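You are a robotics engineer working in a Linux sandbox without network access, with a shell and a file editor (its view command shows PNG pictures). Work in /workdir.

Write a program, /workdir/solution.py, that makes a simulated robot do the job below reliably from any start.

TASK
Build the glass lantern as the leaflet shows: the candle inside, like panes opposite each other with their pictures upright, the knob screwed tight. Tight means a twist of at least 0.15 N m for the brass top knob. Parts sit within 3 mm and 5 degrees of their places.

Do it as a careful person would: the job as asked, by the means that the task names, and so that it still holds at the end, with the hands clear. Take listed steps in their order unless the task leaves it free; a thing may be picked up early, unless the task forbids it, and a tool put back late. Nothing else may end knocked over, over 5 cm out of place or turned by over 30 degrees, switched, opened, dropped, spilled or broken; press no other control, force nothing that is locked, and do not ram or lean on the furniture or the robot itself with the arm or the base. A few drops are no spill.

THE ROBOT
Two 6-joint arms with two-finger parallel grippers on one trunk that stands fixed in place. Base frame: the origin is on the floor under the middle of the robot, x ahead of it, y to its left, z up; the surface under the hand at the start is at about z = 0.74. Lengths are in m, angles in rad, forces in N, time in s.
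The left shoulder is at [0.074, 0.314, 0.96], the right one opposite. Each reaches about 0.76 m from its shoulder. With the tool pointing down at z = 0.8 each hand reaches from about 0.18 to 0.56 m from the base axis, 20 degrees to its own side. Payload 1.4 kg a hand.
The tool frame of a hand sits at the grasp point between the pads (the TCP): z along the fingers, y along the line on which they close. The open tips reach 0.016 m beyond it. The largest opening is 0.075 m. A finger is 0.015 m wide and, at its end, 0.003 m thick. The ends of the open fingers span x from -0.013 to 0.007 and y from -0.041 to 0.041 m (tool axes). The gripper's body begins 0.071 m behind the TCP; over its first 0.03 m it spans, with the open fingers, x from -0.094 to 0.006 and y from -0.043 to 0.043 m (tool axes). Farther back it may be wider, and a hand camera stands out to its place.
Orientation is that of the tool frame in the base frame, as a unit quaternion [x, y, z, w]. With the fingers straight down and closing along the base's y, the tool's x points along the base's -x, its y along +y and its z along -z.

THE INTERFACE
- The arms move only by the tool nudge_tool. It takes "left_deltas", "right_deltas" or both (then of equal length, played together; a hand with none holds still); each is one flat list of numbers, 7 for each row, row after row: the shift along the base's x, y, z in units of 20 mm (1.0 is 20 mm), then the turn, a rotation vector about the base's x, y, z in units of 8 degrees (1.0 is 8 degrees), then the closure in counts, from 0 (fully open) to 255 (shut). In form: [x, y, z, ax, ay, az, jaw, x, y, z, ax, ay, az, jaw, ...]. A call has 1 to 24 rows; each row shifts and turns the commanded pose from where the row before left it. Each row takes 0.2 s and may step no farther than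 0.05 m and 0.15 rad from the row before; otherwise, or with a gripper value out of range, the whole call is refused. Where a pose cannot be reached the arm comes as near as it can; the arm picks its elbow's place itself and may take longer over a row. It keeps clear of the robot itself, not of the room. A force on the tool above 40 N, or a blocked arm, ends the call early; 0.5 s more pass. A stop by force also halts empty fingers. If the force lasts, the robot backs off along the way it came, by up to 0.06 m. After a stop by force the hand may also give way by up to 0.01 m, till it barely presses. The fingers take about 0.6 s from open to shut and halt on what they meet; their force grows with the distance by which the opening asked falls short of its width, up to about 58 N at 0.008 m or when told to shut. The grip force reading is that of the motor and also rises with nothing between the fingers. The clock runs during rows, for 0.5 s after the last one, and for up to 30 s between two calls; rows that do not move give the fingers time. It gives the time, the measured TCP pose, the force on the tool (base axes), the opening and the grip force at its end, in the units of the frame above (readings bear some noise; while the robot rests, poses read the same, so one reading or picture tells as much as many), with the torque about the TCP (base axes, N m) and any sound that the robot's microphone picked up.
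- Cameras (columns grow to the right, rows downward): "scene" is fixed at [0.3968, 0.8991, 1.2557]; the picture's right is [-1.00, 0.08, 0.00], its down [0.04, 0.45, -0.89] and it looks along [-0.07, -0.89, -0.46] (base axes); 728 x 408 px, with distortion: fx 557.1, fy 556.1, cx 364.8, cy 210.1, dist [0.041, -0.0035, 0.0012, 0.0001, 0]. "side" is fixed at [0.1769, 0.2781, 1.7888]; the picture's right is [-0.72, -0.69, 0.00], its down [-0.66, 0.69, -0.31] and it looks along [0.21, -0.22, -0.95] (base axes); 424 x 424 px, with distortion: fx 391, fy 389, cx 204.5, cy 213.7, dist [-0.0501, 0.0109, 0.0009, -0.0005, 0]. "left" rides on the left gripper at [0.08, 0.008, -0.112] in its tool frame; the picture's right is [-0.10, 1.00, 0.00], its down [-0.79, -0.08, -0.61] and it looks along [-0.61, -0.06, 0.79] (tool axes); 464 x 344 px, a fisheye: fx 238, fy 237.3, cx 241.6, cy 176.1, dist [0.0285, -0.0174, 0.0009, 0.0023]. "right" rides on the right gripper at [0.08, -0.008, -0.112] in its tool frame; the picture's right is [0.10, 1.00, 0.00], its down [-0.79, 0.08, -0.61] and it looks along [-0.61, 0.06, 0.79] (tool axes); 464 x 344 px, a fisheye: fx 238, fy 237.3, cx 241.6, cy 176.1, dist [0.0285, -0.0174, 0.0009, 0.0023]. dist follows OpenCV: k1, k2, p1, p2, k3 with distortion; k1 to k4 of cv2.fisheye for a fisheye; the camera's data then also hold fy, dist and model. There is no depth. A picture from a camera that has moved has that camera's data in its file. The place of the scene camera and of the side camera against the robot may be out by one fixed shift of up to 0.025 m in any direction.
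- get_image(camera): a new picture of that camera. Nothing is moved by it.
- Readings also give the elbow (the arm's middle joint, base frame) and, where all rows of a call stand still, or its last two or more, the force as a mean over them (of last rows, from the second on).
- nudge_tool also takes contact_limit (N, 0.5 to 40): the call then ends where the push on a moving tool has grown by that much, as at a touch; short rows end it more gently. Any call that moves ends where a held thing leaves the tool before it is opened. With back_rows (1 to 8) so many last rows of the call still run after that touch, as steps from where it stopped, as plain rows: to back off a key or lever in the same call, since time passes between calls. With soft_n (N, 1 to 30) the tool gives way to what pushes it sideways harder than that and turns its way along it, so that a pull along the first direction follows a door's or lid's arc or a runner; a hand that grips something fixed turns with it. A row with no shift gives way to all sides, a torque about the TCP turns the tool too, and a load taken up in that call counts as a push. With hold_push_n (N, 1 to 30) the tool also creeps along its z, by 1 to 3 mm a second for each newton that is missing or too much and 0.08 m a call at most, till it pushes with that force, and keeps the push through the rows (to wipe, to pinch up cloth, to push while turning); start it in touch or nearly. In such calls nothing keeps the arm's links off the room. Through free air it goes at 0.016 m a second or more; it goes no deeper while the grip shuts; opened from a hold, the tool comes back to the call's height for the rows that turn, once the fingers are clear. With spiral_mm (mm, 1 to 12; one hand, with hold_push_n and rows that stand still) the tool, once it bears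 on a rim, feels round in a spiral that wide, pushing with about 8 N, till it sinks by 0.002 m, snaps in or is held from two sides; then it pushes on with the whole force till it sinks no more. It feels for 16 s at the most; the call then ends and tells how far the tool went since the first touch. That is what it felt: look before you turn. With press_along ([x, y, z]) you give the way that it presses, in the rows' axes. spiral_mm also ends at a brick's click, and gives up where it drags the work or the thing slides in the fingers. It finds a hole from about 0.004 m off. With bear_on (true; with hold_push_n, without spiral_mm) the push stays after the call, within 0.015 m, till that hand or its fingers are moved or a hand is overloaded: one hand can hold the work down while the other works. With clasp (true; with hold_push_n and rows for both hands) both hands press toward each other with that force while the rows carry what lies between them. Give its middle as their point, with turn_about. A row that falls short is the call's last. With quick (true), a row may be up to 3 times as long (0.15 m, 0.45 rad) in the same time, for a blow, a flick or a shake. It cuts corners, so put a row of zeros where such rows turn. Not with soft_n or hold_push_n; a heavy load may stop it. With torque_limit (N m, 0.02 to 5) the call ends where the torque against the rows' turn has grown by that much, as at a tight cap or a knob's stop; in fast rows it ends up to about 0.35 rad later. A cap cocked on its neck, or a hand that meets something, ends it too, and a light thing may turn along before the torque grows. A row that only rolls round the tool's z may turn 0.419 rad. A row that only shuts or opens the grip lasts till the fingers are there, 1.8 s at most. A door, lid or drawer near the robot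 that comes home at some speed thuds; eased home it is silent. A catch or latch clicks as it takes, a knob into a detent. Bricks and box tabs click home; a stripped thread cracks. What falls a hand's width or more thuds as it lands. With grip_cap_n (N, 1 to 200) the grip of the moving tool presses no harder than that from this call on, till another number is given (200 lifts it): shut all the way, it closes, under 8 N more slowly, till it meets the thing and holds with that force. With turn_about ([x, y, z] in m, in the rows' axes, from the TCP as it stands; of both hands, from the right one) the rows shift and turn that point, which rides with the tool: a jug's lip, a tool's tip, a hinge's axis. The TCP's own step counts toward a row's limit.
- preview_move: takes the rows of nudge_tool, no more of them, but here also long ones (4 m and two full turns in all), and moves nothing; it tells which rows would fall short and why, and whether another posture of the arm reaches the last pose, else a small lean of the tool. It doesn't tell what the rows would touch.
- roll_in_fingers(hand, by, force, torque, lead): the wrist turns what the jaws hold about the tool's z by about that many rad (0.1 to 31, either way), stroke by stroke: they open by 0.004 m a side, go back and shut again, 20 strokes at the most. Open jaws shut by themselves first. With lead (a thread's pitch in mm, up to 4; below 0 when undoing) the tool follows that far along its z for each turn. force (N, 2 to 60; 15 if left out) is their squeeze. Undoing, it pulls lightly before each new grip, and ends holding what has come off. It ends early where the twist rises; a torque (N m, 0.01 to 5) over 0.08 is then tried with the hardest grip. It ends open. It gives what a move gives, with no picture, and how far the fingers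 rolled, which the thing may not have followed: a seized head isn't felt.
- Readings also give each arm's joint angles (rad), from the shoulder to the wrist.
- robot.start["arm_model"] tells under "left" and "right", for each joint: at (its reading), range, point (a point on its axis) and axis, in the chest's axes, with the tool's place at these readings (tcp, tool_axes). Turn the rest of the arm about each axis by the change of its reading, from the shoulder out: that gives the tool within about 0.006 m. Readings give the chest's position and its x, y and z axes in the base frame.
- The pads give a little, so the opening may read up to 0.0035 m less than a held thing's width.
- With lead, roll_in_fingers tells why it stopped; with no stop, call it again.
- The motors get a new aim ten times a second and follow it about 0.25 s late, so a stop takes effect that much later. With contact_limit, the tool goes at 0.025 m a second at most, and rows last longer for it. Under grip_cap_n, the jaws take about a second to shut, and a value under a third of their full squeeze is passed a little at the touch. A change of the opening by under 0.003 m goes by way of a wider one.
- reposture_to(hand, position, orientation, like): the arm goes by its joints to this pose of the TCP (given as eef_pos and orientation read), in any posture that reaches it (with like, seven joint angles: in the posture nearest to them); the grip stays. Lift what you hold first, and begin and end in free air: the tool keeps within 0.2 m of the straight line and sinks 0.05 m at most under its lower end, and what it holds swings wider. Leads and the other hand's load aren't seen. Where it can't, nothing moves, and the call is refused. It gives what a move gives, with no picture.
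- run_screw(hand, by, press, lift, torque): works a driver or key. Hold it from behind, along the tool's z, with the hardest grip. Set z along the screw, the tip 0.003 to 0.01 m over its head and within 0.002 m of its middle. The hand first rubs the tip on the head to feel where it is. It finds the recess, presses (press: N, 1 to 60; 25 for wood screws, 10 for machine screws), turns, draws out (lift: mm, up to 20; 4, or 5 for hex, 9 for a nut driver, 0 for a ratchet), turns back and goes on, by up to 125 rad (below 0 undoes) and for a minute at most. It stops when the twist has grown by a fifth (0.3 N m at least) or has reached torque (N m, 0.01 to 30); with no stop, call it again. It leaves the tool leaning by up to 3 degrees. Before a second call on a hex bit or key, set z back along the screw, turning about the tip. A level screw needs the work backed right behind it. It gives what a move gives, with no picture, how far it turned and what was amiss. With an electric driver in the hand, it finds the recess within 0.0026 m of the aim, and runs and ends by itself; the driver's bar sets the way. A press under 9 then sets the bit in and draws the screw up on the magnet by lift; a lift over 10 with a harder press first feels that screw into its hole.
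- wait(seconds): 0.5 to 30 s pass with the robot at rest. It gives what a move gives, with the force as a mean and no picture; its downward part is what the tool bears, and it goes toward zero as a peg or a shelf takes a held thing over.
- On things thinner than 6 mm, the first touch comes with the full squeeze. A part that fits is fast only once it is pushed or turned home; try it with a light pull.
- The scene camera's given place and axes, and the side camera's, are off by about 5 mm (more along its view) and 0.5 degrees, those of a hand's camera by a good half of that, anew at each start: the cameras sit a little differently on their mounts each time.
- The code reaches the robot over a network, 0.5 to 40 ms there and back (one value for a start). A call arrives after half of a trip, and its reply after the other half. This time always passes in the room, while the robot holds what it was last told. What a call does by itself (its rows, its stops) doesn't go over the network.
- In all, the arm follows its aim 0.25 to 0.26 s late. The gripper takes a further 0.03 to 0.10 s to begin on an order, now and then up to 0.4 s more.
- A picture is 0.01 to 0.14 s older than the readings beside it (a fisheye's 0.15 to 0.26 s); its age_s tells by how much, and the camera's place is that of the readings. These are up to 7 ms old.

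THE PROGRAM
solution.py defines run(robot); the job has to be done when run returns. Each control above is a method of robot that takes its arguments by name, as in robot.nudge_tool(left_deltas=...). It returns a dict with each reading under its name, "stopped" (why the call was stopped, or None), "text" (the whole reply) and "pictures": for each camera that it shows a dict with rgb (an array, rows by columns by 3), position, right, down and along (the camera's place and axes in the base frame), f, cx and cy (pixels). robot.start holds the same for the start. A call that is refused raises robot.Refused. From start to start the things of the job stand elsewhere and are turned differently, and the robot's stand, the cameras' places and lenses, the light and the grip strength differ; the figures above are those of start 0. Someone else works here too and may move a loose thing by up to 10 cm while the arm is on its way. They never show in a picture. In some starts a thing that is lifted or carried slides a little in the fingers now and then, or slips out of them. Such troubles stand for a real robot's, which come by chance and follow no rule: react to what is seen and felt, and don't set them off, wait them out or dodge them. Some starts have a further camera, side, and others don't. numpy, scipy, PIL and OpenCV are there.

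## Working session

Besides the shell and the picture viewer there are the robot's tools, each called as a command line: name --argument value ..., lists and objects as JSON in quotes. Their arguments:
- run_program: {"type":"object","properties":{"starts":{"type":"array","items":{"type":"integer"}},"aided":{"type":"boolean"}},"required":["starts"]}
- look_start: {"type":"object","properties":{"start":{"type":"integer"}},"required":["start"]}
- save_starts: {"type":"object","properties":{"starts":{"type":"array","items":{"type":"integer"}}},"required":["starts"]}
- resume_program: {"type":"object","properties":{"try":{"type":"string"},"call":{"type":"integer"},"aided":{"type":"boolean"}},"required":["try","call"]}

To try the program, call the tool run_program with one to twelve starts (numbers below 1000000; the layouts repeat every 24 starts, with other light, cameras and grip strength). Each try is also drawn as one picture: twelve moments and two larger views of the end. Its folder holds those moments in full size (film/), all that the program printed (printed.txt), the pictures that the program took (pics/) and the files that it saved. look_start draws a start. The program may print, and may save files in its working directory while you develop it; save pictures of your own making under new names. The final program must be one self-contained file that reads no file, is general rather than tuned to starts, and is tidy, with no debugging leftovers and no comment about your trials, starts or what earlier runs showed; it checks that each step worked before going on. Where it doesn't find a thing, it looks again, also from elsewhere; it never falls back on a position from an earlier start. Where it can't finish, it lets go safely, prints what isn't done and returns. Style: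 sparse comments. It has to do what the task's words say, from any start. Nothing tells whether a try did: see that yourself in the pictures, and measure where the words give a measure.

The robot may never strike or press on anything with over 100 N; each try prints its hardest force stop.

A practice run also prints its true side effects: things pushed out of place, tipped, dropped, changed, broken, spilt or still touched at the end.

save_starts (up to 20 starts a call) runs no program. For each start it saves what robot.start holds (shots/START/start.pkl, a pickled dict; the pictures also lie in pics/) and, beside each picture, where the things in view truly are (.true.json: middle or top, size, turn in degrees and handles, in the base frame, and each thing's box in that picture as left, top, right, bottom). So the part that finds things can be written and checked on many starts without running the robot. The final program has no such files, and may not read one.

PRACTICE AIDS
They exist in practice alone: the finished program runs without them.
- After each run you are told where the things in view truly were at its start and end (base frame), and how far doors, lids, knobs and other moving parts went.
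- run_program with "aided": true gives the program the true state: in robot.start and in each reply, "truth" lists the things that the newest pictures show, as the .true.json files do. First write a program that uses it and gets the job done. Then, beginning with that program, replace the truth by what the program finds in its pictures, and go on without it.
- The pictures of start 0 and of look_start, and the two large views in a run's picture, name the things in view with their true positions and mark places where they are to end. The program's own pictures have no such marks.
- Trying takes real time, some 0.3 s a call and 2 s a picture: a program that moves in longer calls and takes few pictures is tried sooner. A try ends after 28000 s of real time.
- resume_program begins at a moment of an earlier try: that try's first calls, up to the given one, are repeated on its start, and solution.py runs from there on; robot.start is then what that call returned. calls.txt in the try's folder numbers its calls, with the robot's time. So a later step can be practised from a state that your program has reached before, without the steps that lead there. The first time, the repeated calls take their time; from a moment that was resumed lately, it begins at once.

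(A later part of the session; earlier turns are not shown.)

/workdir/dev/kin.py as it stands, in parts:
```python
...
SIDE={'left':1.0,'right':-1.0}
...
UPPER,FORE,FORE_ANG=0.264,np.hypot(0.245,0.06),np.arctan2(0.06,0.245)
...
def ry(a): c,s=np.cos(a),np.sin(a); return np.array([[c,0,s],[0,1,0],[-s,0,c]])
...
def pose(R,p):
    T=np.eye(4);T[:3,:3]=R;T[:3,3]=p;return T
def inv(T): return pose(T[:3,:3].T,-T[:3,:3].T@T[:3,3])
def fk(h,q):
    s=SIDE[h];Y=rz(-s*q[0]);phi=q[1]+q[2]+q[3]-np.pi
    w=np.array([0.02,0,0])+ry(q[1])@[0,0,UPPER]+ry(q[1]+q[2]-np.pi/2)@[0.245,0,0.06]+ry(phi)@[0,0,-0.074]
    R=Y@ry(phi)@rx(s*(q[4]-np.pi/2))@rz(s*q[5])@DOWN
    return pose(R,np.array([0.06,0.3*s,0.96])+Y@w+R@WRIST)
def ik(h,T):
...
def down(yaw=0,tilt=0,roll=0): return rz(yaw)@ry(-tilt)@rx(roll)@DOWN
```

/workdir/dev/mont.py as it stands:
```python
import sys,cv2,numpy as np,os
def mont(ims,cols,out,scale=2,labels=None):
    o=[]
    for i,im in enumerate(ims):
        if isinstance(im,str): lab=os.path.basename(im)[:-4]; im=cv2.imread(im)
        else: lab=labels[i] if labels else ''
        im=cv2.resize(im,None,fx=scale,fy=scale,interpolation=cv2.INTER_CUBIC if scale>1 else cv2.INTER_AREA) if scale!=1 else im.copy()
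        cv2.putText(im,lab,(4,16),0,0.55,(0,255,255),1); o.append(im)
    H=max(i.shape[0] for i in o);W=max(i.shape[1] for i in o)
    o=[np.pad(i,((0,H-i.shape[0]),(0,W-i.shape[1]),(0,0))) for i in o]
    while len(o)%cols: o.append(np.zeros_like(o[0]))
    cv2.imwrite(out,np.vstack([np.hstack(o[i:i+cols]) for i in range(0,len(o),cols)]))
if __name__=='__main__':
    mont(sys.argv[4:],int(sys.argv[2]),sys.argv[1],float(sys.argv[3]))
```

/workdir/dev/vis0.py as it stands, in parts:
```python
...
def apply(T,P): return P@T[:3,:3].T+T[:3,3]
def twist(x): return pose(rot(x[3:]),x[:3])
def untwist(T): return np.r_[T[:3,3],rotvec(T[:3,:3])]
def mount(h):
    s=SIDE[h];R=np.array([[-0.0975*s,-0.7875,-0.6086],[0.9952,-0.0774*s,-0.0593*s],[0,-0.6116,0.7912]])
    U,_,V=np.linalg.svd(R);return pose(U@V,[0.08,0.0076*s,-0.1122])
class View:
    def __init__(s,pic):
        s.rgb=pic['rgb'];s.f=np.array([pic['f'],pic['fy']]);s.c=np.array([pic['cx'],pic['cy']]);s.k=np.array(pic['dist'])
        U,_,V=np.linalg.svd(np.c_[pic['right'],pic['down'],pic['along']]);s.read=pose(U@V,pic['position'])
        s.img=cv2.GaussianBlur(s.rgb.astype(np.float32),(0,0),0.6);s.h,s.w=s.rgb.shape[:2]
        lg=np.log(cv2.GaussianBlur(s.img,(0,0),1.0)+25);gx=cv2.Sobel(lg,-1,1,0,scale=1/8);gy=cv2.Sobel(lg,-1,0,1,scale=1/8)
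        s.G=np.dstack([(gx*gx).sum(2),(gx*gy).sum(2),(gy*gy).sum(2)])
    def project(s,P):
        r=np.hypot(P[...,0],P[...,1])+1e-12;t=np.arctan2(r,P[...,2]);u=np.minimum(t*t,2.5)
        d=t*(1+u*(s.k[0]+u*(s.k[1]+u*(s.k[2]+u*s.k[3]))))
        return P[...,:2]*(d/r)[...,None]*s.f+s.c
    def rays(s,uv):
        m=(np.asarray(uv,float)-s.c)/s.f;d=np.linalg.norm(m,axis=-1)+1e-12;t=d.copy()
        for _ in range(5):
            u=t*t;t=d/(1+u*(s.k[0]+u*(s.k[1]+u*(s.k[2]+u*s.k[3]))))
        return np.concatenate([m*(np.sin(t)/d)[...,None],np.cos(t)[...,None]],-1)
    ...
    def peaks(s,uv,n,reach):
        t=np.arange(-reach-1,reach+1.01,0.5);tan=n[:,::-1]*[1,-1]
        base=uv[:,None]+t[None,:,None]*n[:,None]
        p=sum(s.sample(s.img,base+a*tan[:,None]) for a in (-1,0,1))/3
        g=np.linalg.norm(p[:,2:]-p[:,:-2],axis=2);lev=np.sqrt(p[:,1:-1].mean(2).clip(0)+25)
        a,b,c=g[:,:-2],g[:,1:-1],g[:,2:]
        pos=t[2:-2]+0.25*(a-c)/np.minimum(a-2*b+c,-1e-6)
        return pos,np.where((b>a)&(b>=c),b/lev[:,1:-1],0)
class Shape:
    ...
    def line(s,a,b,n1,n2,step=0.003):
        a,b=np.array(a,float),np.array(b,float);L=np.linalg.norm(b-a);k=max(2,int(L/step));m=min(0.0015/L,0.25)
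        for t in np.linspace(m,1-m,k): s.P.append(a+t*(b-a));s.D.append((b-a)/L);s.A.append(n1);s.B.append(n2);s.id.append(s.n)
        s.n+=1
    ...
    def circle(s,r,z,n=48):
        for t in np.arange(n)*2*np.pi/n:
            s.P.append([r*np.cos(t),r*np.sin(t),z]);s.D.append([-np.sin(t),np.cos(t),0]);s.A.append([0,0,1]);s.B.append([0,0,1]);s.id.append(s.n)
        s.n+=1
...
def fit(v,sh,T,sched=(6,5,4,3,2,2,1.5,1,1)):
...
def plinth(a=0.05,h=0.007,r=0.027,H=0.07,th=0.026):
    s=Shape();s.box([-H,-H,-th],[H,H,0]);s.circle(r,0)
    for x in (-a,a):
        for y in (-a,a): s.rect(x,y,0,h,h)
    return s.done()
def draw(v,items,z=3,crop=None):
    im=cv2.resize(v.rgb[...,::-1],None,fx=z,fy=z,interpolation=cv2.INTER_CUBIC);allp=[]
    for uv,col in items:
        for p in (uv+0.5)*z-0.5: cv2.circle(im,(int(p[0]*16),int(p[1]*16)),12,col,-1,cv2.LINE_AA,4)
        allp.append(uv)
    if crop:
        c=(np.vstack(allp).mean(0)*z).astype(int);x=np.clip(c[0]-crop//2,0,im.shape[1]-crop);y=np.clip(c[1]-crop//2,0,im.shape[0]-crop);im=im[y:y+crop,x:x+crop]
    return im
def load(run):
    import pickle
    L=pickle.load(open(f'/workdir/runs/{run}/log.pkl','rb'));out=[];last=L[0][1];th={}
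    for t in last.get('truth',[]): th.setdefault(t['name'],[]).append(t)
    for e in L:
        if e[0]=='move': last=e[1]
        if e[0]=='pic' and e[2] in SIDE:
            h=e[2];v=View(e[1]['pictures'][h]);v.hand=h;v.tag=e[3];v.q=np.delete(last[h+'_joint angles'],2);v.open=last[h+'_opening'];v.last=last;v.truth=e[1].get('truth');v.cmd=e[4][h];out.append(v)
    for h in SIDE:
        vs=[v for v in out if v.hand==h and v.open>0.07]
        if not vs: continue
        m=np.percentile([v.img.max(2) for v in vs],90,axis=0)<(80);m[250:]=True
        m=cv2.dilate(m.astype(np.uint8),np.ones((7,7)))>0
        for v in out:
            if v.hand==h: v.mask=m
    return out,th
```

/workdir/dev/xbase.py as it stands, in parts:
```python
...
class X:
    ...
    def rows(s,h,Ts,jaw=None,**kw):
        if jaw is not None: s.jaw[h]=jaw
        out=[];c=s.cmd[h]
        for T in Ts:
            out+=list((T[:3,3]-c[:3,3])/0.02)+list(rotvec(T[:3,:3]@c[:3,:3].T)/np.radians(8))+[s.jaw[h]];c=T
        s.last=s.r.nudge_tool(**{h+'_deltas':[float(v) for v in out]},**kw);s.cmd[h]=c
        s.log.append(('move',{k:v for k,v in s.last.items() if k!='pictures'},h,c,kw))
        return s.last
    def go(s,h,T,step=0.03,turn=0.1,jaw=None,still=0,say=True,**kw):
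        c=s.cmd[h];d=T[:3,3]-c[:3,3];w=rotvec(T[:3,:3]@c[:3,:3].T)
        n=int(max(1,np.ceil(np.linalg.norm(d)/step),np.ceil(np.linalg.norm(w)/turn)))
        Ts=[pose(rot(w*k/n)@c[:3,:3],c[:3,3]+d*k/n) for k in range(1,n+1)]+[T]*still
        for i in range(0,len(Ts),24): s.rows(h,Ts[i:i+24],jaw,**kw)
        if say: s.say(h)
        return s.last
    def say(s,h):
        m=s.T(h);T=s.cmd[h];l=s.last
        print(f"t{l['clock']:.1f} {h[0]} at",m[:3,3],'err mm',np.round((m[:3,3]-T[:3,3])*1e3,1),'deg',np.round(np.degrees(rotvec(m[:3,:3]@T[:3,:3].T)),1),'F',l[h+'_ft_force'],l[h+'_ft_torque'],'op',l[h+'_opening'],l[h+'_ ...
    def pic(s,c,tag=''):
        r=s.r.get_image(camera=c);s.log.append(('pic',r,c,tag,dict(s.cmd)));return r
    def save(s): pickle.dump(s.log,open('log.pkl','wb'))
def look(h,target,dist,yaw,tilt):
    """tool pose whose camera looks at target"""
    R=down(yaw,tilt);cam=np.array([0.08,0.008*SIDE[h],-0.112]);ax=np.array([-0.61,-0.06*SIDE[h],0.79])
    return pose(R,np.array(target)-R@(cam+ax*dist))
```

View /workdir/v/a.png

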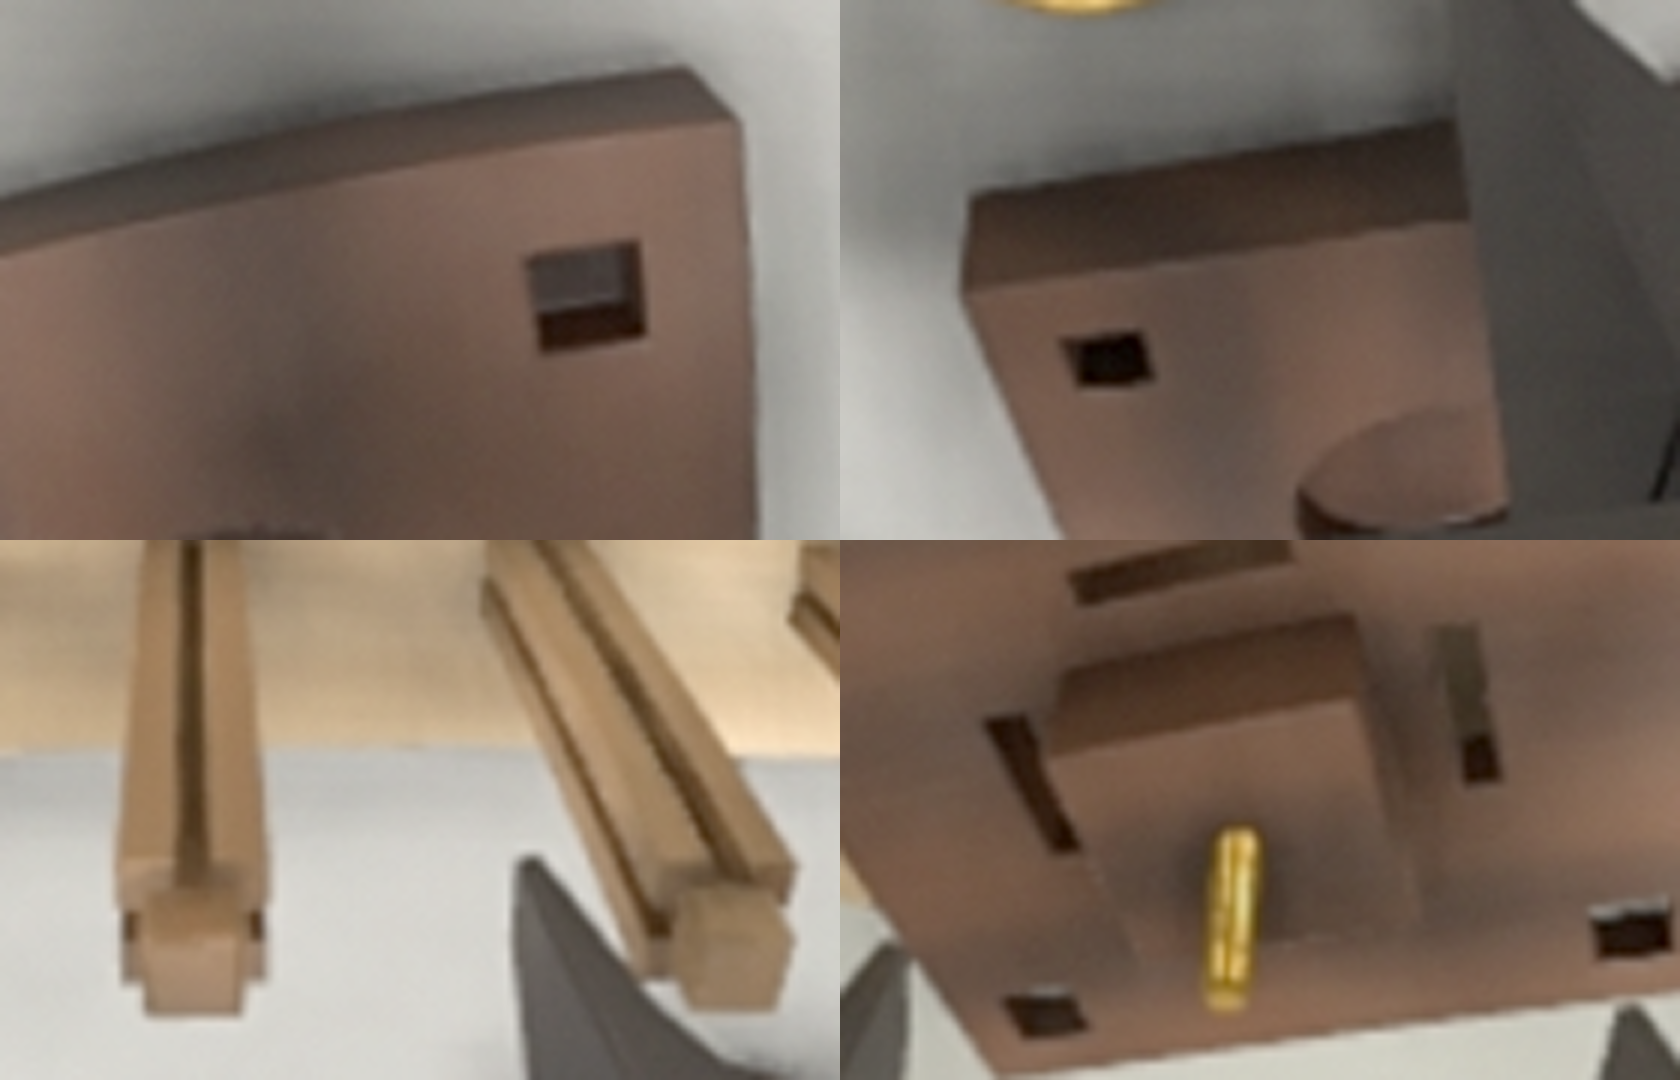

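```bash
cd /workdir/dev; cat > /tmp/h.py <<'E'
import sys; sys.path.insert(0,'/workdir/dev')
from vis0 import *
import pickle
from scipy.optimize import least_squares
np.set_printoptions(precision=2,suppress=True,linewidth=200)
res=pickle.load(open('/tmp/plfit.pkl','rb'))
sh=plinth(0.0501,0.0068,0.0269,0.07,0.0244)
D={}
for key,R in res.items():
    for v,T,H,_,W in R:
        v.img=cv2.GaussianBlur(((v.rgb/128)**2.1*128).astype(np.float32),(0,0),0.6)
        T,H,_,m=fit(v,sh,T,(2,1,1));D.setdefault(key,[]).append((v.q,T,H,W,v.read,m[:4]))
pickle.dump(D,open('/tmp/plfit2.pkl','wb'))
E
python3 /tmp/h.py; cat > /tmp/h2.py <<'E'
import sys; sys.path.insert(0,'/workdir/dev')
from vis0 import *
import pickle
from scipy.optimize import least_squares
np.set_printoptions(precision=2,suppress=True,linewidth=200)
D=pickle.load(open('/tmp/plfit2.pkl','rb'))
def torque(h,q):
    def U(q):
        e=ry(q[1])@[0,0,UPPER];w=e+ry(q[1]+q[2]-np.pi/2)@[0.245,0,0.06];T=fk(h,q)
        return 9.81*(1.4*e[2]/2+1.0*(e[2]+w[2])/2+0.5*w[2]+1.0*(apply(T,np.array([-0.04,0,-0.11]))[2]))
    return -np.array([(U(q+1e-5*e)-U(q))/1e-5 for e in np.eye(6)])
for mode in ('off','off+grav','off+grav+gain','off+base'):
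  print(mode)
  for (s,h),R in D.items():
    tq=[torque(h,r[0]) for r in R]
    def errs(x):
        out=[]
        for (q,T,H,W,rd,_),t in zip(R,tq):
            C=fk(h,q+x[:6]+x[12:18]*t+x[21:27]*(q-[0,0.5,1.6,1,1.57,0]))@mount(h)@twist(x[6:12]);Wp=twist(x[27:33])@W@twist(np.r_[x[18:20],0,0,0,x[20]])
            out.append(untwist(inv(T)@inv(C)@Wp))
        return np.array(out)
    sg=np.r_[[.06]*6,[.002]*3,[.004]*3,[.01 if 'grav' in mode else 1e-9]*6,.0003,.0003,.005,[.03 if 'gain' in mode else 1e-9]*6,[0.01 if 'base' in mode else 1e-9]*6]
    Ls=[np.linalg.cholesky(np.linalg.inv(np.linalg.inv(r[2])*0.6**2+np.diag([2e-4**2]*3+[1e-3**2]*3))).T for r in R]
    f=lambda y:np.r_[np.concatenate([L@e for L,e in zip(Ls,errs(y*sg))]),y]
    r=least_squares(f,np.zeros(len(sg)));x=r.x*sg;e=errs(x)
    print(s,h,'off',np.degrees(x[:6]),'mnt',x[6:9]*1e3,np.degrees(x[9:12]),'grav',np.degrees(x[13:18]) if 'grav' in mode else '',x[21:27]*100 if 'gain' in mode else '','| rms',e[:,:3].std(0)*1e3,np.degrees(e[:,3:].std(0)),'chi %.1f'%(2*r.cost/len(R)/6))
E
python3 /tmp/h2.py
```

```text
off
14 left off [ 0.74  0.71 -0.34 -2.18 -0.64 -0.78] mnt [ 7.43 -1.94 -7.34] [-1.12 -1.16 -1.17] grav   | rms [1.   1.16 1.17] [0.41 0.64 0.42] chi 19.5
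14 right off [-1.49  0.04  1.35 -0.09 -2.31  3.55] mnt [ 2.19  1.08 -1.31] [-0.44 -0.13 -0.16] grav   | rms [0.47 0.56 0.65] [0.3  0.21 0.2 ] chi 4.5
23 left off [-0.99  1.18  0.31  1.93  1.26 -3.65] mnt [-3.73  0.18  0.54] [-0.4   0.5   0.54] grav   | rms [0.85 0.77 0.86] [0.33 0.28 0.15] chi 9.9
23 right off [-1.07  0.15  1.47 -0.17 -0.32  3.62] mnt [-2.58  5.26 -6.74] [-0.48 -0.29 -0.11] grav   | rms [0.67 0.87 0.68] [0.25 0.24 0.13] chi 6.5
11 left off [-0.95  0.39  0.93 -0.38 -0.85 -1.76] mnt [-3.31  0.32 -2.76] [-0.68  0.24  0.31] grav   | rms [0.46 0.83 0.39] [0.21 0.23 0.17] chi 5.4
11 right off [ 1.78  0.08  0.7  -2.86  2.08 -4.28] mnt [-1.27  1.03 -4.33] [-0.54 -0.    0.02] grav   | rms [0.84 0.72 0.8 ] [0.22 0.27 0.13] chi 6.2
9 left off [0.26 0.34 0.03 1.43 2.44 2.01] mnt [-1.88 -0.78  5.06] [-0.49  0.47  0.42] grav   | rms [1.06 1.3  1.28] [0.4  0.32 0.17] chi 12.8
9 right off [ 0.99  0.62 -0.58 -2.31  0.55 -0.34] mnt [ 2.36 -2.31 -2.82] [-1.08 -0.33 -0.34] grav   | rms [1.11 0.41 1.23] [0.47 0.33 0.11] chi 13.8
off+grav
14 left off [ 0.83 -2.06  0.32 -3.91 -0.6  -0.39] mnt [ 3.18 -0.25 -7.98] [-0.88 -0.43 -0.45] grav [ 0.14  0.41 -0.26  1.05 -0.42]  | rms [1.01 1.02 0.52] [0.39 0.27 0.36] chi 11.8
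14 right off [-1.51 -0.83  0.78  0.44 -2.32  3.49] mnt [ 2.21 -1.08  1.55] [-0.36 -0.15 -0.18] grav [0.05 0.06 1.   1.37 0.15]  | rms [0.4  0.56 0.57] [0.3 0.2 0.2] chi 3.8
23 left off [-1.06  3.52 -1.22  2.87  1.24 -3.52] mnt [-3.45 -1.31  1.6 ] [-0.57  0.39  0.44] grav [-0.18 -0.    0.6  -1.08  0.09]  | rms [0.71 0.65 0.51] [0.24 0.28 0.14] chi 5.1
23 right off [-1.09  0.35 -0.14  1.   -0.34  3.35] mnt [-2.75  2.   -2.71] [-0.53 -0.32 -0.13] grav [-0.02  0.08  1.09  1.22 -0.07]  | rms [0.54 0.87 0.52] [0.22 0.17 0.13] chi 4.5
11 left off [-0.88  0.59  0.52  1.16 -0.75 -1.56] mnt [-2.89 -3.13  1.33] [-0.66  0.14  0.22] grav [-0.01 -0.23  1.54  0.31  0.17]  | rms [0.42 0.67 0.36] [0.22 0.18 0.18] chi 3.2
11 right off [ 1.84 -1.55  0.09 -2.44  2.13 -4.41] mnt [-1.51 -1.58 -0.54] [-0.34  0.04  0.06] grav [0.09 0.16 0.97 2.28 0.03]  | rms [0.82 0.51 0.64] [0.2  0.24 0.13] chi 4.9
9 left off [ 0.36  1.76 -1.07  2.42  2.97  2.05] mnt [-0.15 -0.64  4.9 ] [-0.06  0.04  0.03] grav [-0.07 -0.08  1.43 -1.   -0.07]  | rms [0.89 1.29 0.97] [0.28 0.41 0.16] chi 9.1
9 right off [ 1.2  -4.08  1.67 -2.67  0.89 -0.04] mnt [ 1.39 -6.18  2.75] [-0.91 -0.13 -0.15] grav [ 0.24 -0.04  0.76  3.39 -0.1 ]  | rms [0.94 0.43 0.54] [0.32 0.26 0.13] chi 7.3
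off+grav+gain
14 left off [ 0.73 -1.25  1.59 -4.53 -0.52  0.2 ] mnt [ 1.72  0.6  -8.22] [-0.82 -0.33 -0.33] grav [-0.01  0.31  0.69 -0.27 -0.53] [ 0.31  1.83 -0.1   1.59 -0.82 -0.72] | rms [1.04 1.   0.59] [0.43 0.22 0.25] chi 10.7
14 right off [-1.18 -1.07 -2.33  1.07 -2.31  3.43] mnt [ 2.14 -2.07  1.52] [-0.45 -0.15 -0.17] grav [ 0.13  0.55 -0.22  0.96  0.15] [-0.82 -0.19  0.63 -1.11 -1.11  0.09] | rms [0.38 0.5  0.55] [0.31 0.25 0.19] chi 3.1
23 left off [ 0.25  1.61 -5.69  4.24  1.42 -3.36] mnt [-1.79 -3.61  2.99] [-0.65  0.11  0.17] grav [ 0.14  0.58 -0.69  0.02  0.08] [-2.33 -2.67  1.1  -1.69 -0.57 -0.11] | rms [0.48 0.46 0.35] [0.19 0.2  0.19] chi 2.9
23 right off [-0.25  2.01 -3.08  1.06 -0.28  3.41] mnt [-2.98  1.88 -4.04] [-0.57 -0.3  -0.1 ] grav [-0.15  0.6   0.32  0.56 -0.03] [-1.66  2.22  0.47 -0.45 -1.42 -0.15] | rms [0.44 0.83 0.5 ] [0.2  0.16 0.13] chi 3.6
11 left off [-0.07  1.51 -1.98  1.38 -0.69 -1.58] mnt [-2.11 -3.59  0.94] [-0.73  0.02  0.1 ] grav [-0.07  0.2   0.33  0.52  0.15] [-1.73  0.49 -0.19 -1.79 -0.65 -0.08] | rms [0.38 0.57 0.26] [0.23 0.13 0.17] chi 2.4
11 right off [ 2.31 -2.51  0.52 -2.3   2.18 -4.37] mnt [-1.66 -1.77 -1.18] [-0.4   0.08  0.1 ] grav [ 0.24 -0.01  1.35  1.21  0.05] [-0.89 -1.25  0.69  1.01 -1.31  0.1 ] | rms [0.83 0.4  0.59] [0.22 0.23 0.13] chi 4.4
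9 left off [ 0.99  2.59 -2.48  2.54  2.96  1.66] mnt [1.84 1.12 2.72] [-0.   -0.14 -0.18] grav [-0.04  0.01  0.67  0.22  0.15] [-2.38 -1.79 -0.35 -1.03  0.37  0.02] | rms [0.91 0.95 0.9 ] [0.23 0.52 0.18] chi 5.9
9 right off [ 0.51 -6.03  5.84 -2.75  0.77 -0.25] mnt [ 1.69 -6.37  4.19] [-1.01 -0.19 -0.2 ] grav [ 0.42 -0.83  1.17  0.66  0.02] [ 1.4  -3.72 -2.02 -1.81 -2.25  0.75] | rms [0.95 0.35 0.73] [0.33 0.22 0.2 ] chi 5.5
off+base
14 left off [ 0.09  2.33 -0.94 -2.81 -0.8  -0.62] mnt [ 2.73 -0.54 -6.4 ] [-1.   -0.4  -0.41] grav   | rms [1.08 1.07 0.73] [0.29 0.33 0.34] chi 12.4
14 right off [-0.22  0.56  1.2  -0.06 -2.6   3.76] mnt [ 1.85  1.62 -1.46] [-0.27  0.04 -0.01] grav   | rms [0.49 0.5  0.46] [0.25 0.21 0.17] chi 3.3
23 left off [ 0.07  0.01  1.45  2.32  0.9  -3.04] mnt [-2.6  -0.84  0.12] [-0.5   0.18  0.25] grav   | rms [0.48 0.59 0.24] [0.28 0.2  0.15] chi 2.9
23 right off [-0.48 -0.11  1.31  0.57 -0.55  3.54] mnt [-2.99  5.35 -7.39] [-0.47 -0.22 -0.04] grav   | rms [0.57 0.82 0.54] [0.23 0.24 0.14] chi 4.3
11 left off [-1.02  0.28  1.31 -0.1  -1.1  -1.69] mnt [-2.74  0.62 -3.55] [-0.65  0.13  0.2 ] grav   | rms [0.45 0.69 0.35] [0.22 0.2  0.18] chi 3.6
11 right off [ 0.4   0.67 -0.22 -1.97  1.77 -4.57] mnt [-2.09  3.59 -5.82] [-0.23  0.11  0.14] grav   | rms [0.8  0.62 0.74] [0.16 0.26 0.12] chi 4.8
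9 left off [0.11 0.83 0.22 2.37 2.59 1.59] mnt [2.33 1.46 1.62] [-0.29 -0.15 -0.21] grav   | rms [1.07 0.99 0.96] [0.2  0.31 0.18] chi 5.3
9 right off [ 0.33  1.44 -0.79 -3.54  0.44 -0.07] mnt [1.99 1.33 0.05] [-0.41  0.05 -0.03] grav   | rms [0.81 0.59 0.4 ] [0.11 0.12 0.12] chi 3.3
```

```bash
cd /workdir/dev; cat > /tmp/i.py <<'E'
import sys; sys.path.insert(0,'/workdir/dev')
from vis0 import *
import pickle
from mont import mont
np.set_printoptions(precision=1,suppress=True,linewidth=200)
vs,th=load('004_start23')
J=[v for v in vs if v.tag=='jaw' and v.hand=='left']
print([v.open for v in J])
f=lambda x:(255*(x/255.)**0.55).astype(np.uint8)
ims=[]
for v in (J[0],J[2],J[4]):
    im=cv2.resize(f(v.rgb[130:310,90:410,::-1]),None,fx=3,fy=3,interpolation=cv2.INTER_CUBIC)
    for u in range(100,410,20): cv2.putText(im,str(u),((u-90)*3-12,12),0,0.4,(0,0,255),1);cv2.line(im,((u-90)*3+1,14),((u-90)*3+1,20),(0,0,255))
    for u in range(140,310,20): cv2.putText(im,str(u),(0,(u-130)*3+4),0,0.4,(0,0,255),1)
    ims.append(im)
# side view of a gripper from the scene camera
v=pickle.load(open('/workdir/shots/0/start.pkl','rb'));p=v['pictures']['scene'];T=pose(Ro.from_quat(v['left_orientation']).as_matrix(),v['left_eef_pos'])
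im=cv2.resize(f(p['rgb'][60:300,400:720,::-1]),None,fx=3,fy=3,interpolation=cv2.INTER_CUBIC)
def pr(P):
    c=(apply(T,np.array(P))-p['position'])@np.c_[p['right'],p['down'],p['along']];m=c[:2]/c[2];r=m@m;m=m*(1+0.041*r);return tuple(((m*[p['f'],p['fy']]+[p['cx'],p['cy']]-[400,60])*3).astype(int))
for x in np.arange(-0.09,0.021,0.01):
    for z in np.arange(-0.1,0.021,0.01): cv2.circle(im,pr([x,0.0375,z]),3 if abs(x)+abs(z)<1e-6 else 1,(0,0,255),-1)
ims.append(im)
mont(ims,2,'/workdir/v/a.png',1)
E
python3 /tmp/i.py
```

```text
[0.0751, 0.0572, 0.0401, 0.0217, 0.0004]
```

View /workdir/v/a.png

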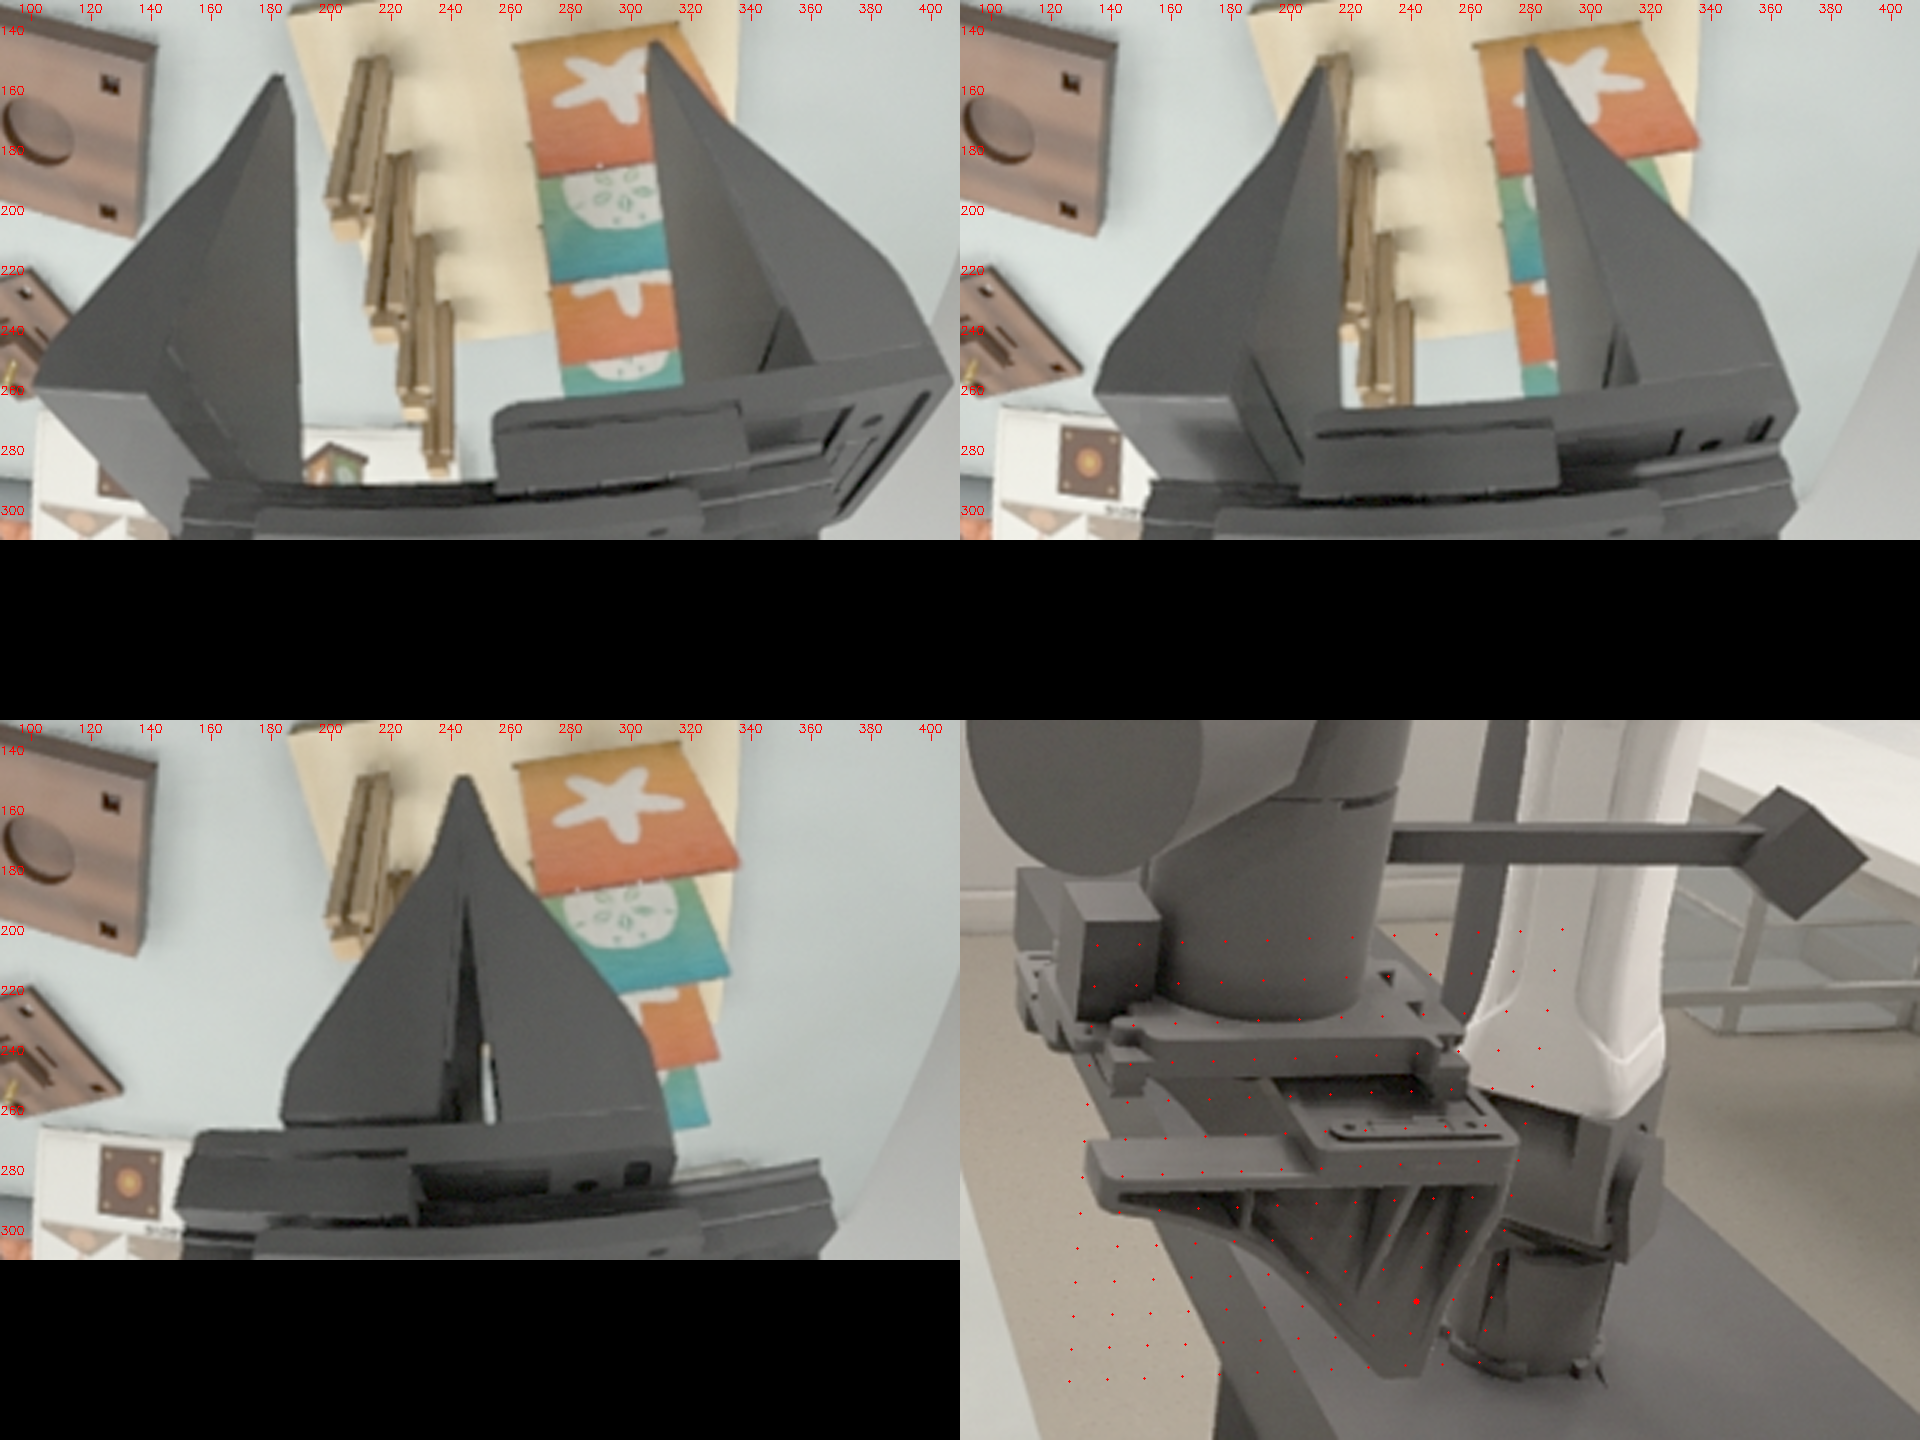

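```bash
cd /workdir/dev; cat > /tmp/j.py <<'E'
import sys; sys.path.insert(0,'/workdir/dev')
from vis0 import *
import pickle
from mont import mont
from scipy.optimize import least_squares
np.set_printoptions(precision=1,suppress=True,linewidth=200)
vs,th=load('004_start23');v0=vs[0];M=mount('left')
obs={'tip':[(-1,.0751,183,155),(1,.0751,308,144),(-1,.0401,211,152),(1,.0401,281,146),(-1,0,242,149),(1,0,246,149)],
'knee':[(-1,.0751,161,183),(1,.0751,332,169),(-1,.0401,191,183),(1,.0401,302,176),(-1,0,232,180),(1,0,258,178)],
'oknee':[(-1,.0751,104,247),(1,.0751,388,216),(-1,.0401,137,248),(1,.0401,355,228),(-1,0,186,246),(1,0,302,237)],
'corner':[(-1,.0751,102,258),(1,.0751,398,244),(-1,.0401,134,260),(1,.0401,363,251),(-1,0,184,261),(1,0,310,258)]}
def f(x):
    Mi=inv(M@twist(np.r_[0,0,0,0,0,0]));o=[]
    for p,ob in zip(x[:12].reshape(4,3),obs.values()):
        for s,op,u,w in ob: o+=list(v0.project(apply(Mi,np.array([p[0],s*(p[1]+op/2)+x[12],p[2]])))-[u,w])
    return o
r=least_squares(f,np.r_[np.zeros(13)]);print(r.x[:12].reshape(4,3)*1e3,r.x[12]*1e3,np.std(r.fun));P=r.x[:12].reshape(4,3);dy=r.x[12]
for s,u,w in [(-1,187,168),(-1,190,288),(1,307,160),(1,318,258),(-1,138,261),(1,362,250)]:
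    d=M[:3,:3]@v0.rays([u,w]);t=(s*0.0375+dy-M[1,3])/d[1];print(s,(M[:3,3]+t*d)*1e3)
# refine against all pictures
groups=[]
for s in (14,23,11,9):
    vs,_=load(f'004_start{s}')
    for h in SIDE: groups.append([v for v in vs if v.tag=='jaw' and v.hand==h])
for s in range(24):
    st=pickle.load(open(f'/workdir/shots/{s}/start.pkl','rb'))
    for h in SIDE:
        v=View(st['pictures'][h]);v.hand=h;v.open=st[h+'_opening'];groups.append([v])
for g in groups:
    for v in g: v.img=cv2.GaussianBlur(((v.rgb/128)**2.1*128).astype(np.float32),(0,0),0.6)
N=np.array([P[0]+[0,0.0015,0],P[0]+(P[1]-P[0])*0.7,P[1]+(P[2]-P[1])*0.12,P[1]+(P[2]-P[1])*0.5,P[2],P[3],[-0.009,0,0.0145],[-0.04,0,-0.02],P[0]-[0,0.001,0]])
segs=[(0,1,8),(2,3,8),(3,4,8),(4,5,3),(6,7,20),(8,0,1)]
def pts(N,op,s):
    A=[];D=[]
    for a,b,k in segs:
        for t in (np.arange(k)+.5)/k*0.8+0.1: A.append(N[a]+t*(N[b]-N[a]));D.append(N[b]-N[a])
    return (np.array(A)+[0,op/2,0])*[1,s,1],np.array(D)*[1,s,1]
def proj(v,N,m):
    Mi=inv(mount(v.hand)@twist(m));A,D=[np.vstack(z) for z in zip(pts(N,v.open,-1),pts(N,v.open,1))]
    uv=v.project(apply(Mi,A));d=v.project(apply(Mi,A+1e-3*D))-uv;n=d[:,::-1]*[1,-1];return uv,n/np.linalg.norm(n,axis=1)[:,None]
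ms=np.zeros((len(groups),6));N0=N.copy()
for g,m in zip(groups,ms):
    best=0
    for a in np.arange(-.007,.0071,.001):
      for b in np.arange(-.007,.0071,.001):
        v=g[0];uv,n=proj(v,N,np.r_[a,b,0,0,0,0]);p=np.round(uv).astype(int);G=v.G[p[:,1],p[:,0]];e=np.minimum(np.sqrt(np.maximum((G*np.c_[n[:,0]**2,2*n[:,0]*n[:,1],n[:,1]**2]).sum(1),0)),0.4).mean()
        if e>best: best=e;m[:2]=a,b
for it,sg in enumerate((5,4,3,2,2,1.5,1,1,1)):
    A=np.eye(27)/0.01**2;B=-A@(N-N0).ravel();keep=[];rms=[]
    for g,m in zip(groups,ms):
        H=np.zeros((33,33));b=np.zeros(33);pr=np.r_[[1/.002**2]*3,[1/.004**2]*3];H[27:,27:]=np.diag(pr);b[27:]=-pr*m
        for v in g:
            uv,n=proj(v,N,m);pos,st=v.peaks(uv,n,int(sg)+2);w=np.minimum(st,3)*(st>0.6)*np.exp(-0.5*(pos/sg)**2);k=w.argmax(1);ar=np.arange(len(k));r=pos[ar,k];w=(w[ar,k]>0)/(1+(r/0.5/sg)**2)/0.6**2
            if v.open<0.03: w[27:48]=0;w[75:]=0
            J=np.array([((proj(v,N+1e-5*e[:27].reshape(9,3),m+1e-5*e[27:])[0]-uv)*n).sum(1)/1e-5 for e in np.eye(33)]).T
            H+=J.T@(J*w[:,None]);b+=J.T@(w*r);rms.append(np.median(abs(r)))
        K=np.linalg.inv(H[27:,27:]);A+=H[:27,:27]-H[:27,27:]@K@H[27:,:27];B+=b[:27]-H[:27,27:]@K@b[27:];keep.append((K,H[27:,:27],b[27:]))
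    for j in (19,22): A[j,j]+=1e10
    x=np.linalg.solve(A,B);N=N+x.reshape(9,3)
    for m,(K,C,b) in zip(ms,keep): m+=K@(b-C@x)
print(N*1e3,np.mean(rms),np.max(rms));np.set_printoptions(precision=2)
for h in SIDE:
    mm=np.array([m for g,m in zip(groups,ms) if g[0].hand==h]);print(h,mm.mean(0)*1e3,mm.std(0)*1e3)
print(ms[:8]*1e3)
mont([draw(groups[i][j],[(proj(groups[i][j],N,ms[i])[0],(0,255,0))],2)[240:600,150:850] for i,j in ((2,0),(3,2),(20,0),(39,0))],2,'/workdir/v/a.png',1)
E
python3 /tmp/j.py
```

```text
[[  4.8   1.5  12.6]
 [  7.1   7.1 -19.5]
 [ 10.4  21.4 -60.4]
 [  6.1  23.3 -66.4]] 1.7795861645230606 2.1892684227670367
-1 [ -3.7 -35.7   9.6]
-1 [-48.2 -35.7 -50.6]
1 [-1.4 39.3  4.5]
1 [-36.   39.3 -42.1]
-1 [ 13.7 -35.7 -70.7]
1 [ 18.   39.3 -74.2]
[[  6.7   3.   12. ]
 [  6.1   7.2  -9.5]
 [  6.2  12.3 -23.1]
 [  6.4  22.1 -47.5]
 [  9.3  22.6 -58.6]
 [  5.1  23.9 -65.8]
 [-16.5  -0.    2.2]
 [-23.9   0.1  -7.8]
 [  9.7  -0.4  11.8]] 0.3157734196577373 1.8391691446304321
left [ 0.84 -0.5   0.17  0.17 -0.94 -1.13] [1.58 1.49 3.35 1.55 1.56 2.57]
right [-0.77  0.38 -0.25 -0.65  2.29  2.64] [1.37 1.41 2.41 1.64 1.53 1.75]
[[-0.67  0.18 -1.89  1.56 -3.58 -5.89]
 [ 0.78 -0.18  1.94  1.08  2.62  0.66]
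 [-1.72 -1.85  2.98  1.37 -1.38  3.7 ]
 [-2.61  2.96 -2.3   0.54 -1.87  2.98]
 [-2.75 -0.85  1.19 -0.53 -0.26 -1.11]
 [-2.15 -0.58 -0.58  0.92  3.53  5.5 ]
 [ 1.4  -0.46  0.77  0.89 -0.33 -7.28]
 [ 0.8  -0.23  1.63  0.3   1.86  4.34]]
```

View /workdir/v/a.png

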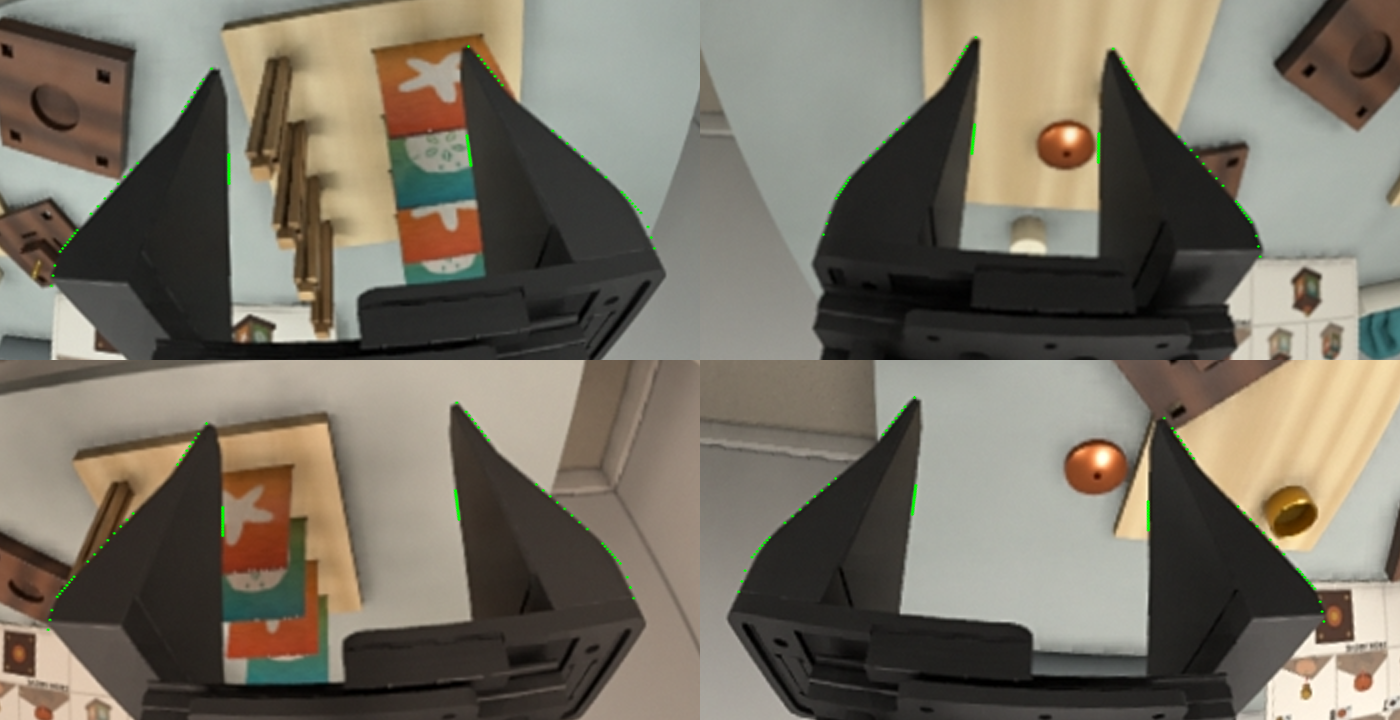

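```bash
cd /workdir/dev; cat > e3.py <<'E'
def run(robot):
    import sys;sys.stdout=open('log.txt','w')
    x=X(robot);D=np.radians
    th={}
    for t in robot.start['truth']: th.setdefault(t['name'],[]).append(t)
    C=lambda n,i=0:np.array(sorted(t['centre'] for t in th[n])[i])
    def at(p,yaw,tilt,off):
        R=down(D(yaw),D(tilt));return pose(R,p-R@np.array(off))
    def up(h,z=0.95):
        T=x.cmd[h].copy();T[2,3]=z;x.go(h,T)
    def over(h,T,z=0.95):
        U=T.copy();U[2,3]=z;x.go(h,U);x.go(h,T,still=2)
    try:
        x.go('right',pose(down(0,0),[0.25,-0.4,0.98]))
        p=C('grooved post',1)+[0,0,0.071]
        over('left',at(p,-90,0,[0.052,0,-0.04]));x.pic('left','post')
        for a,t,o in ((-90,0,[0.052,0,-0.06]),(-70,0,[0.055,0,-0.055]),(-110,0,[0.055,0,-0.055]),(-90,15,[0.05,0,-0.045]),(-90,-15,[0.06,0,-0.045])):
            x.go('left',at(p,a,t,o),still=2);x.pic('left','post')
        up('left')
        P=C('lantern plinth')
        T=look('left',P,0.22,-0.6,0.15);over('left',T);x.pic('left','lash')
        q=ik('left',T)[0]
        for j in range(6):
            for s in (1,-1):
                x.go('left',fk('left',q+s*0.06*np.eye(6)[j]),say=False);x.go('left',T,still=2);x.pic('left','lash')
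        for k in range(3):
            x.go('left',fk('left',q+0.06*np.array([1,-1,1,-1,1,1])*(-1)**k),say=False)
            x.rows('left',[T]+[fk('left',q+a*np.array([1,1,1,1.5,1.5,1.5])) for a in (0.012,-0.009,0.006,-0.004,0.002,0)]);x.say('left')
        up('left');x.go('left',pose(down(0,0),[0.25,0.42,0.98]))
        for n,dz in (('brass candle cup',0),('stub candle',0),('copper cowl',0),('lantern roof',0.02),('brass top knob',0)):
            p=C(n)+[0,0,dz];a=np.degrees(np.arctan2(p[1]+0.3,p[0]-0.06));t0=25 if np.hypot(p[1]+0.3,p[0]-0.06)>0.5 else 0
            over('right',at(p,a,t0,[0.02,0,0.055]),0.9);x.pic('right',n)
            for b,t,o in ((0,35,[-0.02,0,0.06]),(30,30,[-0.02,0,0.06]),(-30,30,[-0.02,0,0.06]),(0,40,[-0.06,0,0.09])):
                T=at(p,a+b,t,o)
                if ik('right',T)[1]>0.05: x.go('right',T,still=2);x.pic('right',n)
            up('right',0.9)
        x.go('right',pose(down(0,0),[0.25,-0.4,0.98]))
        b=C('roof board');x.go('right',pose(down(0,0),b+[-0.05,-0.03,0.1]),jaw=255)
        x.go('right',pose(down(0,0),b+[-0.05,-0.03,0.0]),contact_limit=8);print(x.last['text'])
        x.cmd['right']=x.T('right');x.go('right',x.cmd['right'],still=2)
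        x.go('right',pose(np.eye(3),[0,0,-0.008])@x.cmd['right'],still=2)
        x.go('right',pose(np.eye(3),[0,0,0.05])@x.cmd['right'],still=2)
        x.go('right',pose(down(D(90),0),b+[0.0,-0.16,0.08]));x.go('right',pose(down(D(90),0),b+[0.0,-0.16,0.016]),step=0.01)
        for i in range(7): x.go('right',pose(np.eye(3),[0,0.008,0])@x.cmd['right'],step=0.004,still=1)
        x.pic('right','push');x.go('right',pose(np.eye(3),[0,-0.03,0])@x.cmd['right']);up('right');x.pic('side')
    finally: x.save();sys.stdout.flush()
E
cat kin.py xbase.py e3.py > ../solution.py
```

```text
(no output)
```

run_program --starts '[3]' --aided true

```text
start 3: the program ran to its end; ended at 157 s after 139 calls; force stops 0; side effects: none; picture: runs/005_start3/film.png
truly, at the start (base frame, m): lantern plinth middle [0.365, 0.042, 0.753], turned -20.0 degrees; grooved post middle [0.352, 0.24, 0.818], turned -90.0 degrees; grooved post middle [0.416, 0.24, 0.818], turned -90.0 degrees; grooved post middle [0.48, 0.24, 0.818], turned -90.0 degrees; grooved post middle [0.544, 0.24, 0.818], turned -90.0 degrees; sand dollar pane middle [0.419, 0.36, 0.805], turned -90.0 degrees; starfish pane middle [0.355, 0.36, 0.805], turned -90.0 degrees; starfish pane middle [0.483, 0.36, 0.805], turned -90.0 degrees; sand dollar pane middle [0.547, 0.36, 0.805], turned -90.0 degrees; brass candle cup middle [0.364, -0.354, 0.764], turned 54.0 degrees; stub candle middle [0.54, -0.083, 0.758], turned -46.0 degrees; lantern roof middle [0.565, -0.201, 0.781], turned 95.0 degrees; copper cowl middle [0.356, -0.098, 0.748], turned -69.0 degrees; brass top knob middle [0.646, -0.287, 0.754], turned 133.0 degrees; pane board middle [0.448, 0.32, 0.749], turned -90.0 degrees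; roof board middle [0.448, -0.28, 0.746], turned -90.0 degrees
truly, at the end (base frame, m): lantern plinth middle [0.444, 0.071, 0.753], turned -20.0 degrees; grooved post middle [0.352, 0.24, 0.818], turned -90.0 degrees; grooved post middle [0.416, 0.24, 0.818], turned -90.0 degrees; grooved post middle [0.48, 0.24, 0.818], turned -90.0 degrees; grooved post middle [0.544, 0.24, 0.818], turned -90.0 degrees; sand dollar pane middle [0.419, 0.36, 0.805], turned -90.0 degrees; starfish pane middle [0.355, 0.36, 0.805], turned -90.0 degrees; starfish pane middle [0.483, 0.36, 0.805], turned -90.0 degrees; sand dollar pane middle [0.547, 0.36, 0.805], turned -90.0 degrees; brass candle cup middle [0.365, -0.338, 0.764], turned 53.0 degrees; stub candle middle [0.54, -0.083, 0.758], turned -46.0 degrees; lantern roof middle [0.567, -0.191, 0.781], turned 97.0 degrees; copper cowl middle [0.356, -0.098, 0.748], turned -69.0 degrees; brass top knob middle [0.646, -0.287, 0.754], turned 133.0 degrees; roof board middle [0.45, -0.264, 0.746], turned -91.0 degrees; pane board middle [0.448, 0.32, 0.749], turned -90.0 degrees
```

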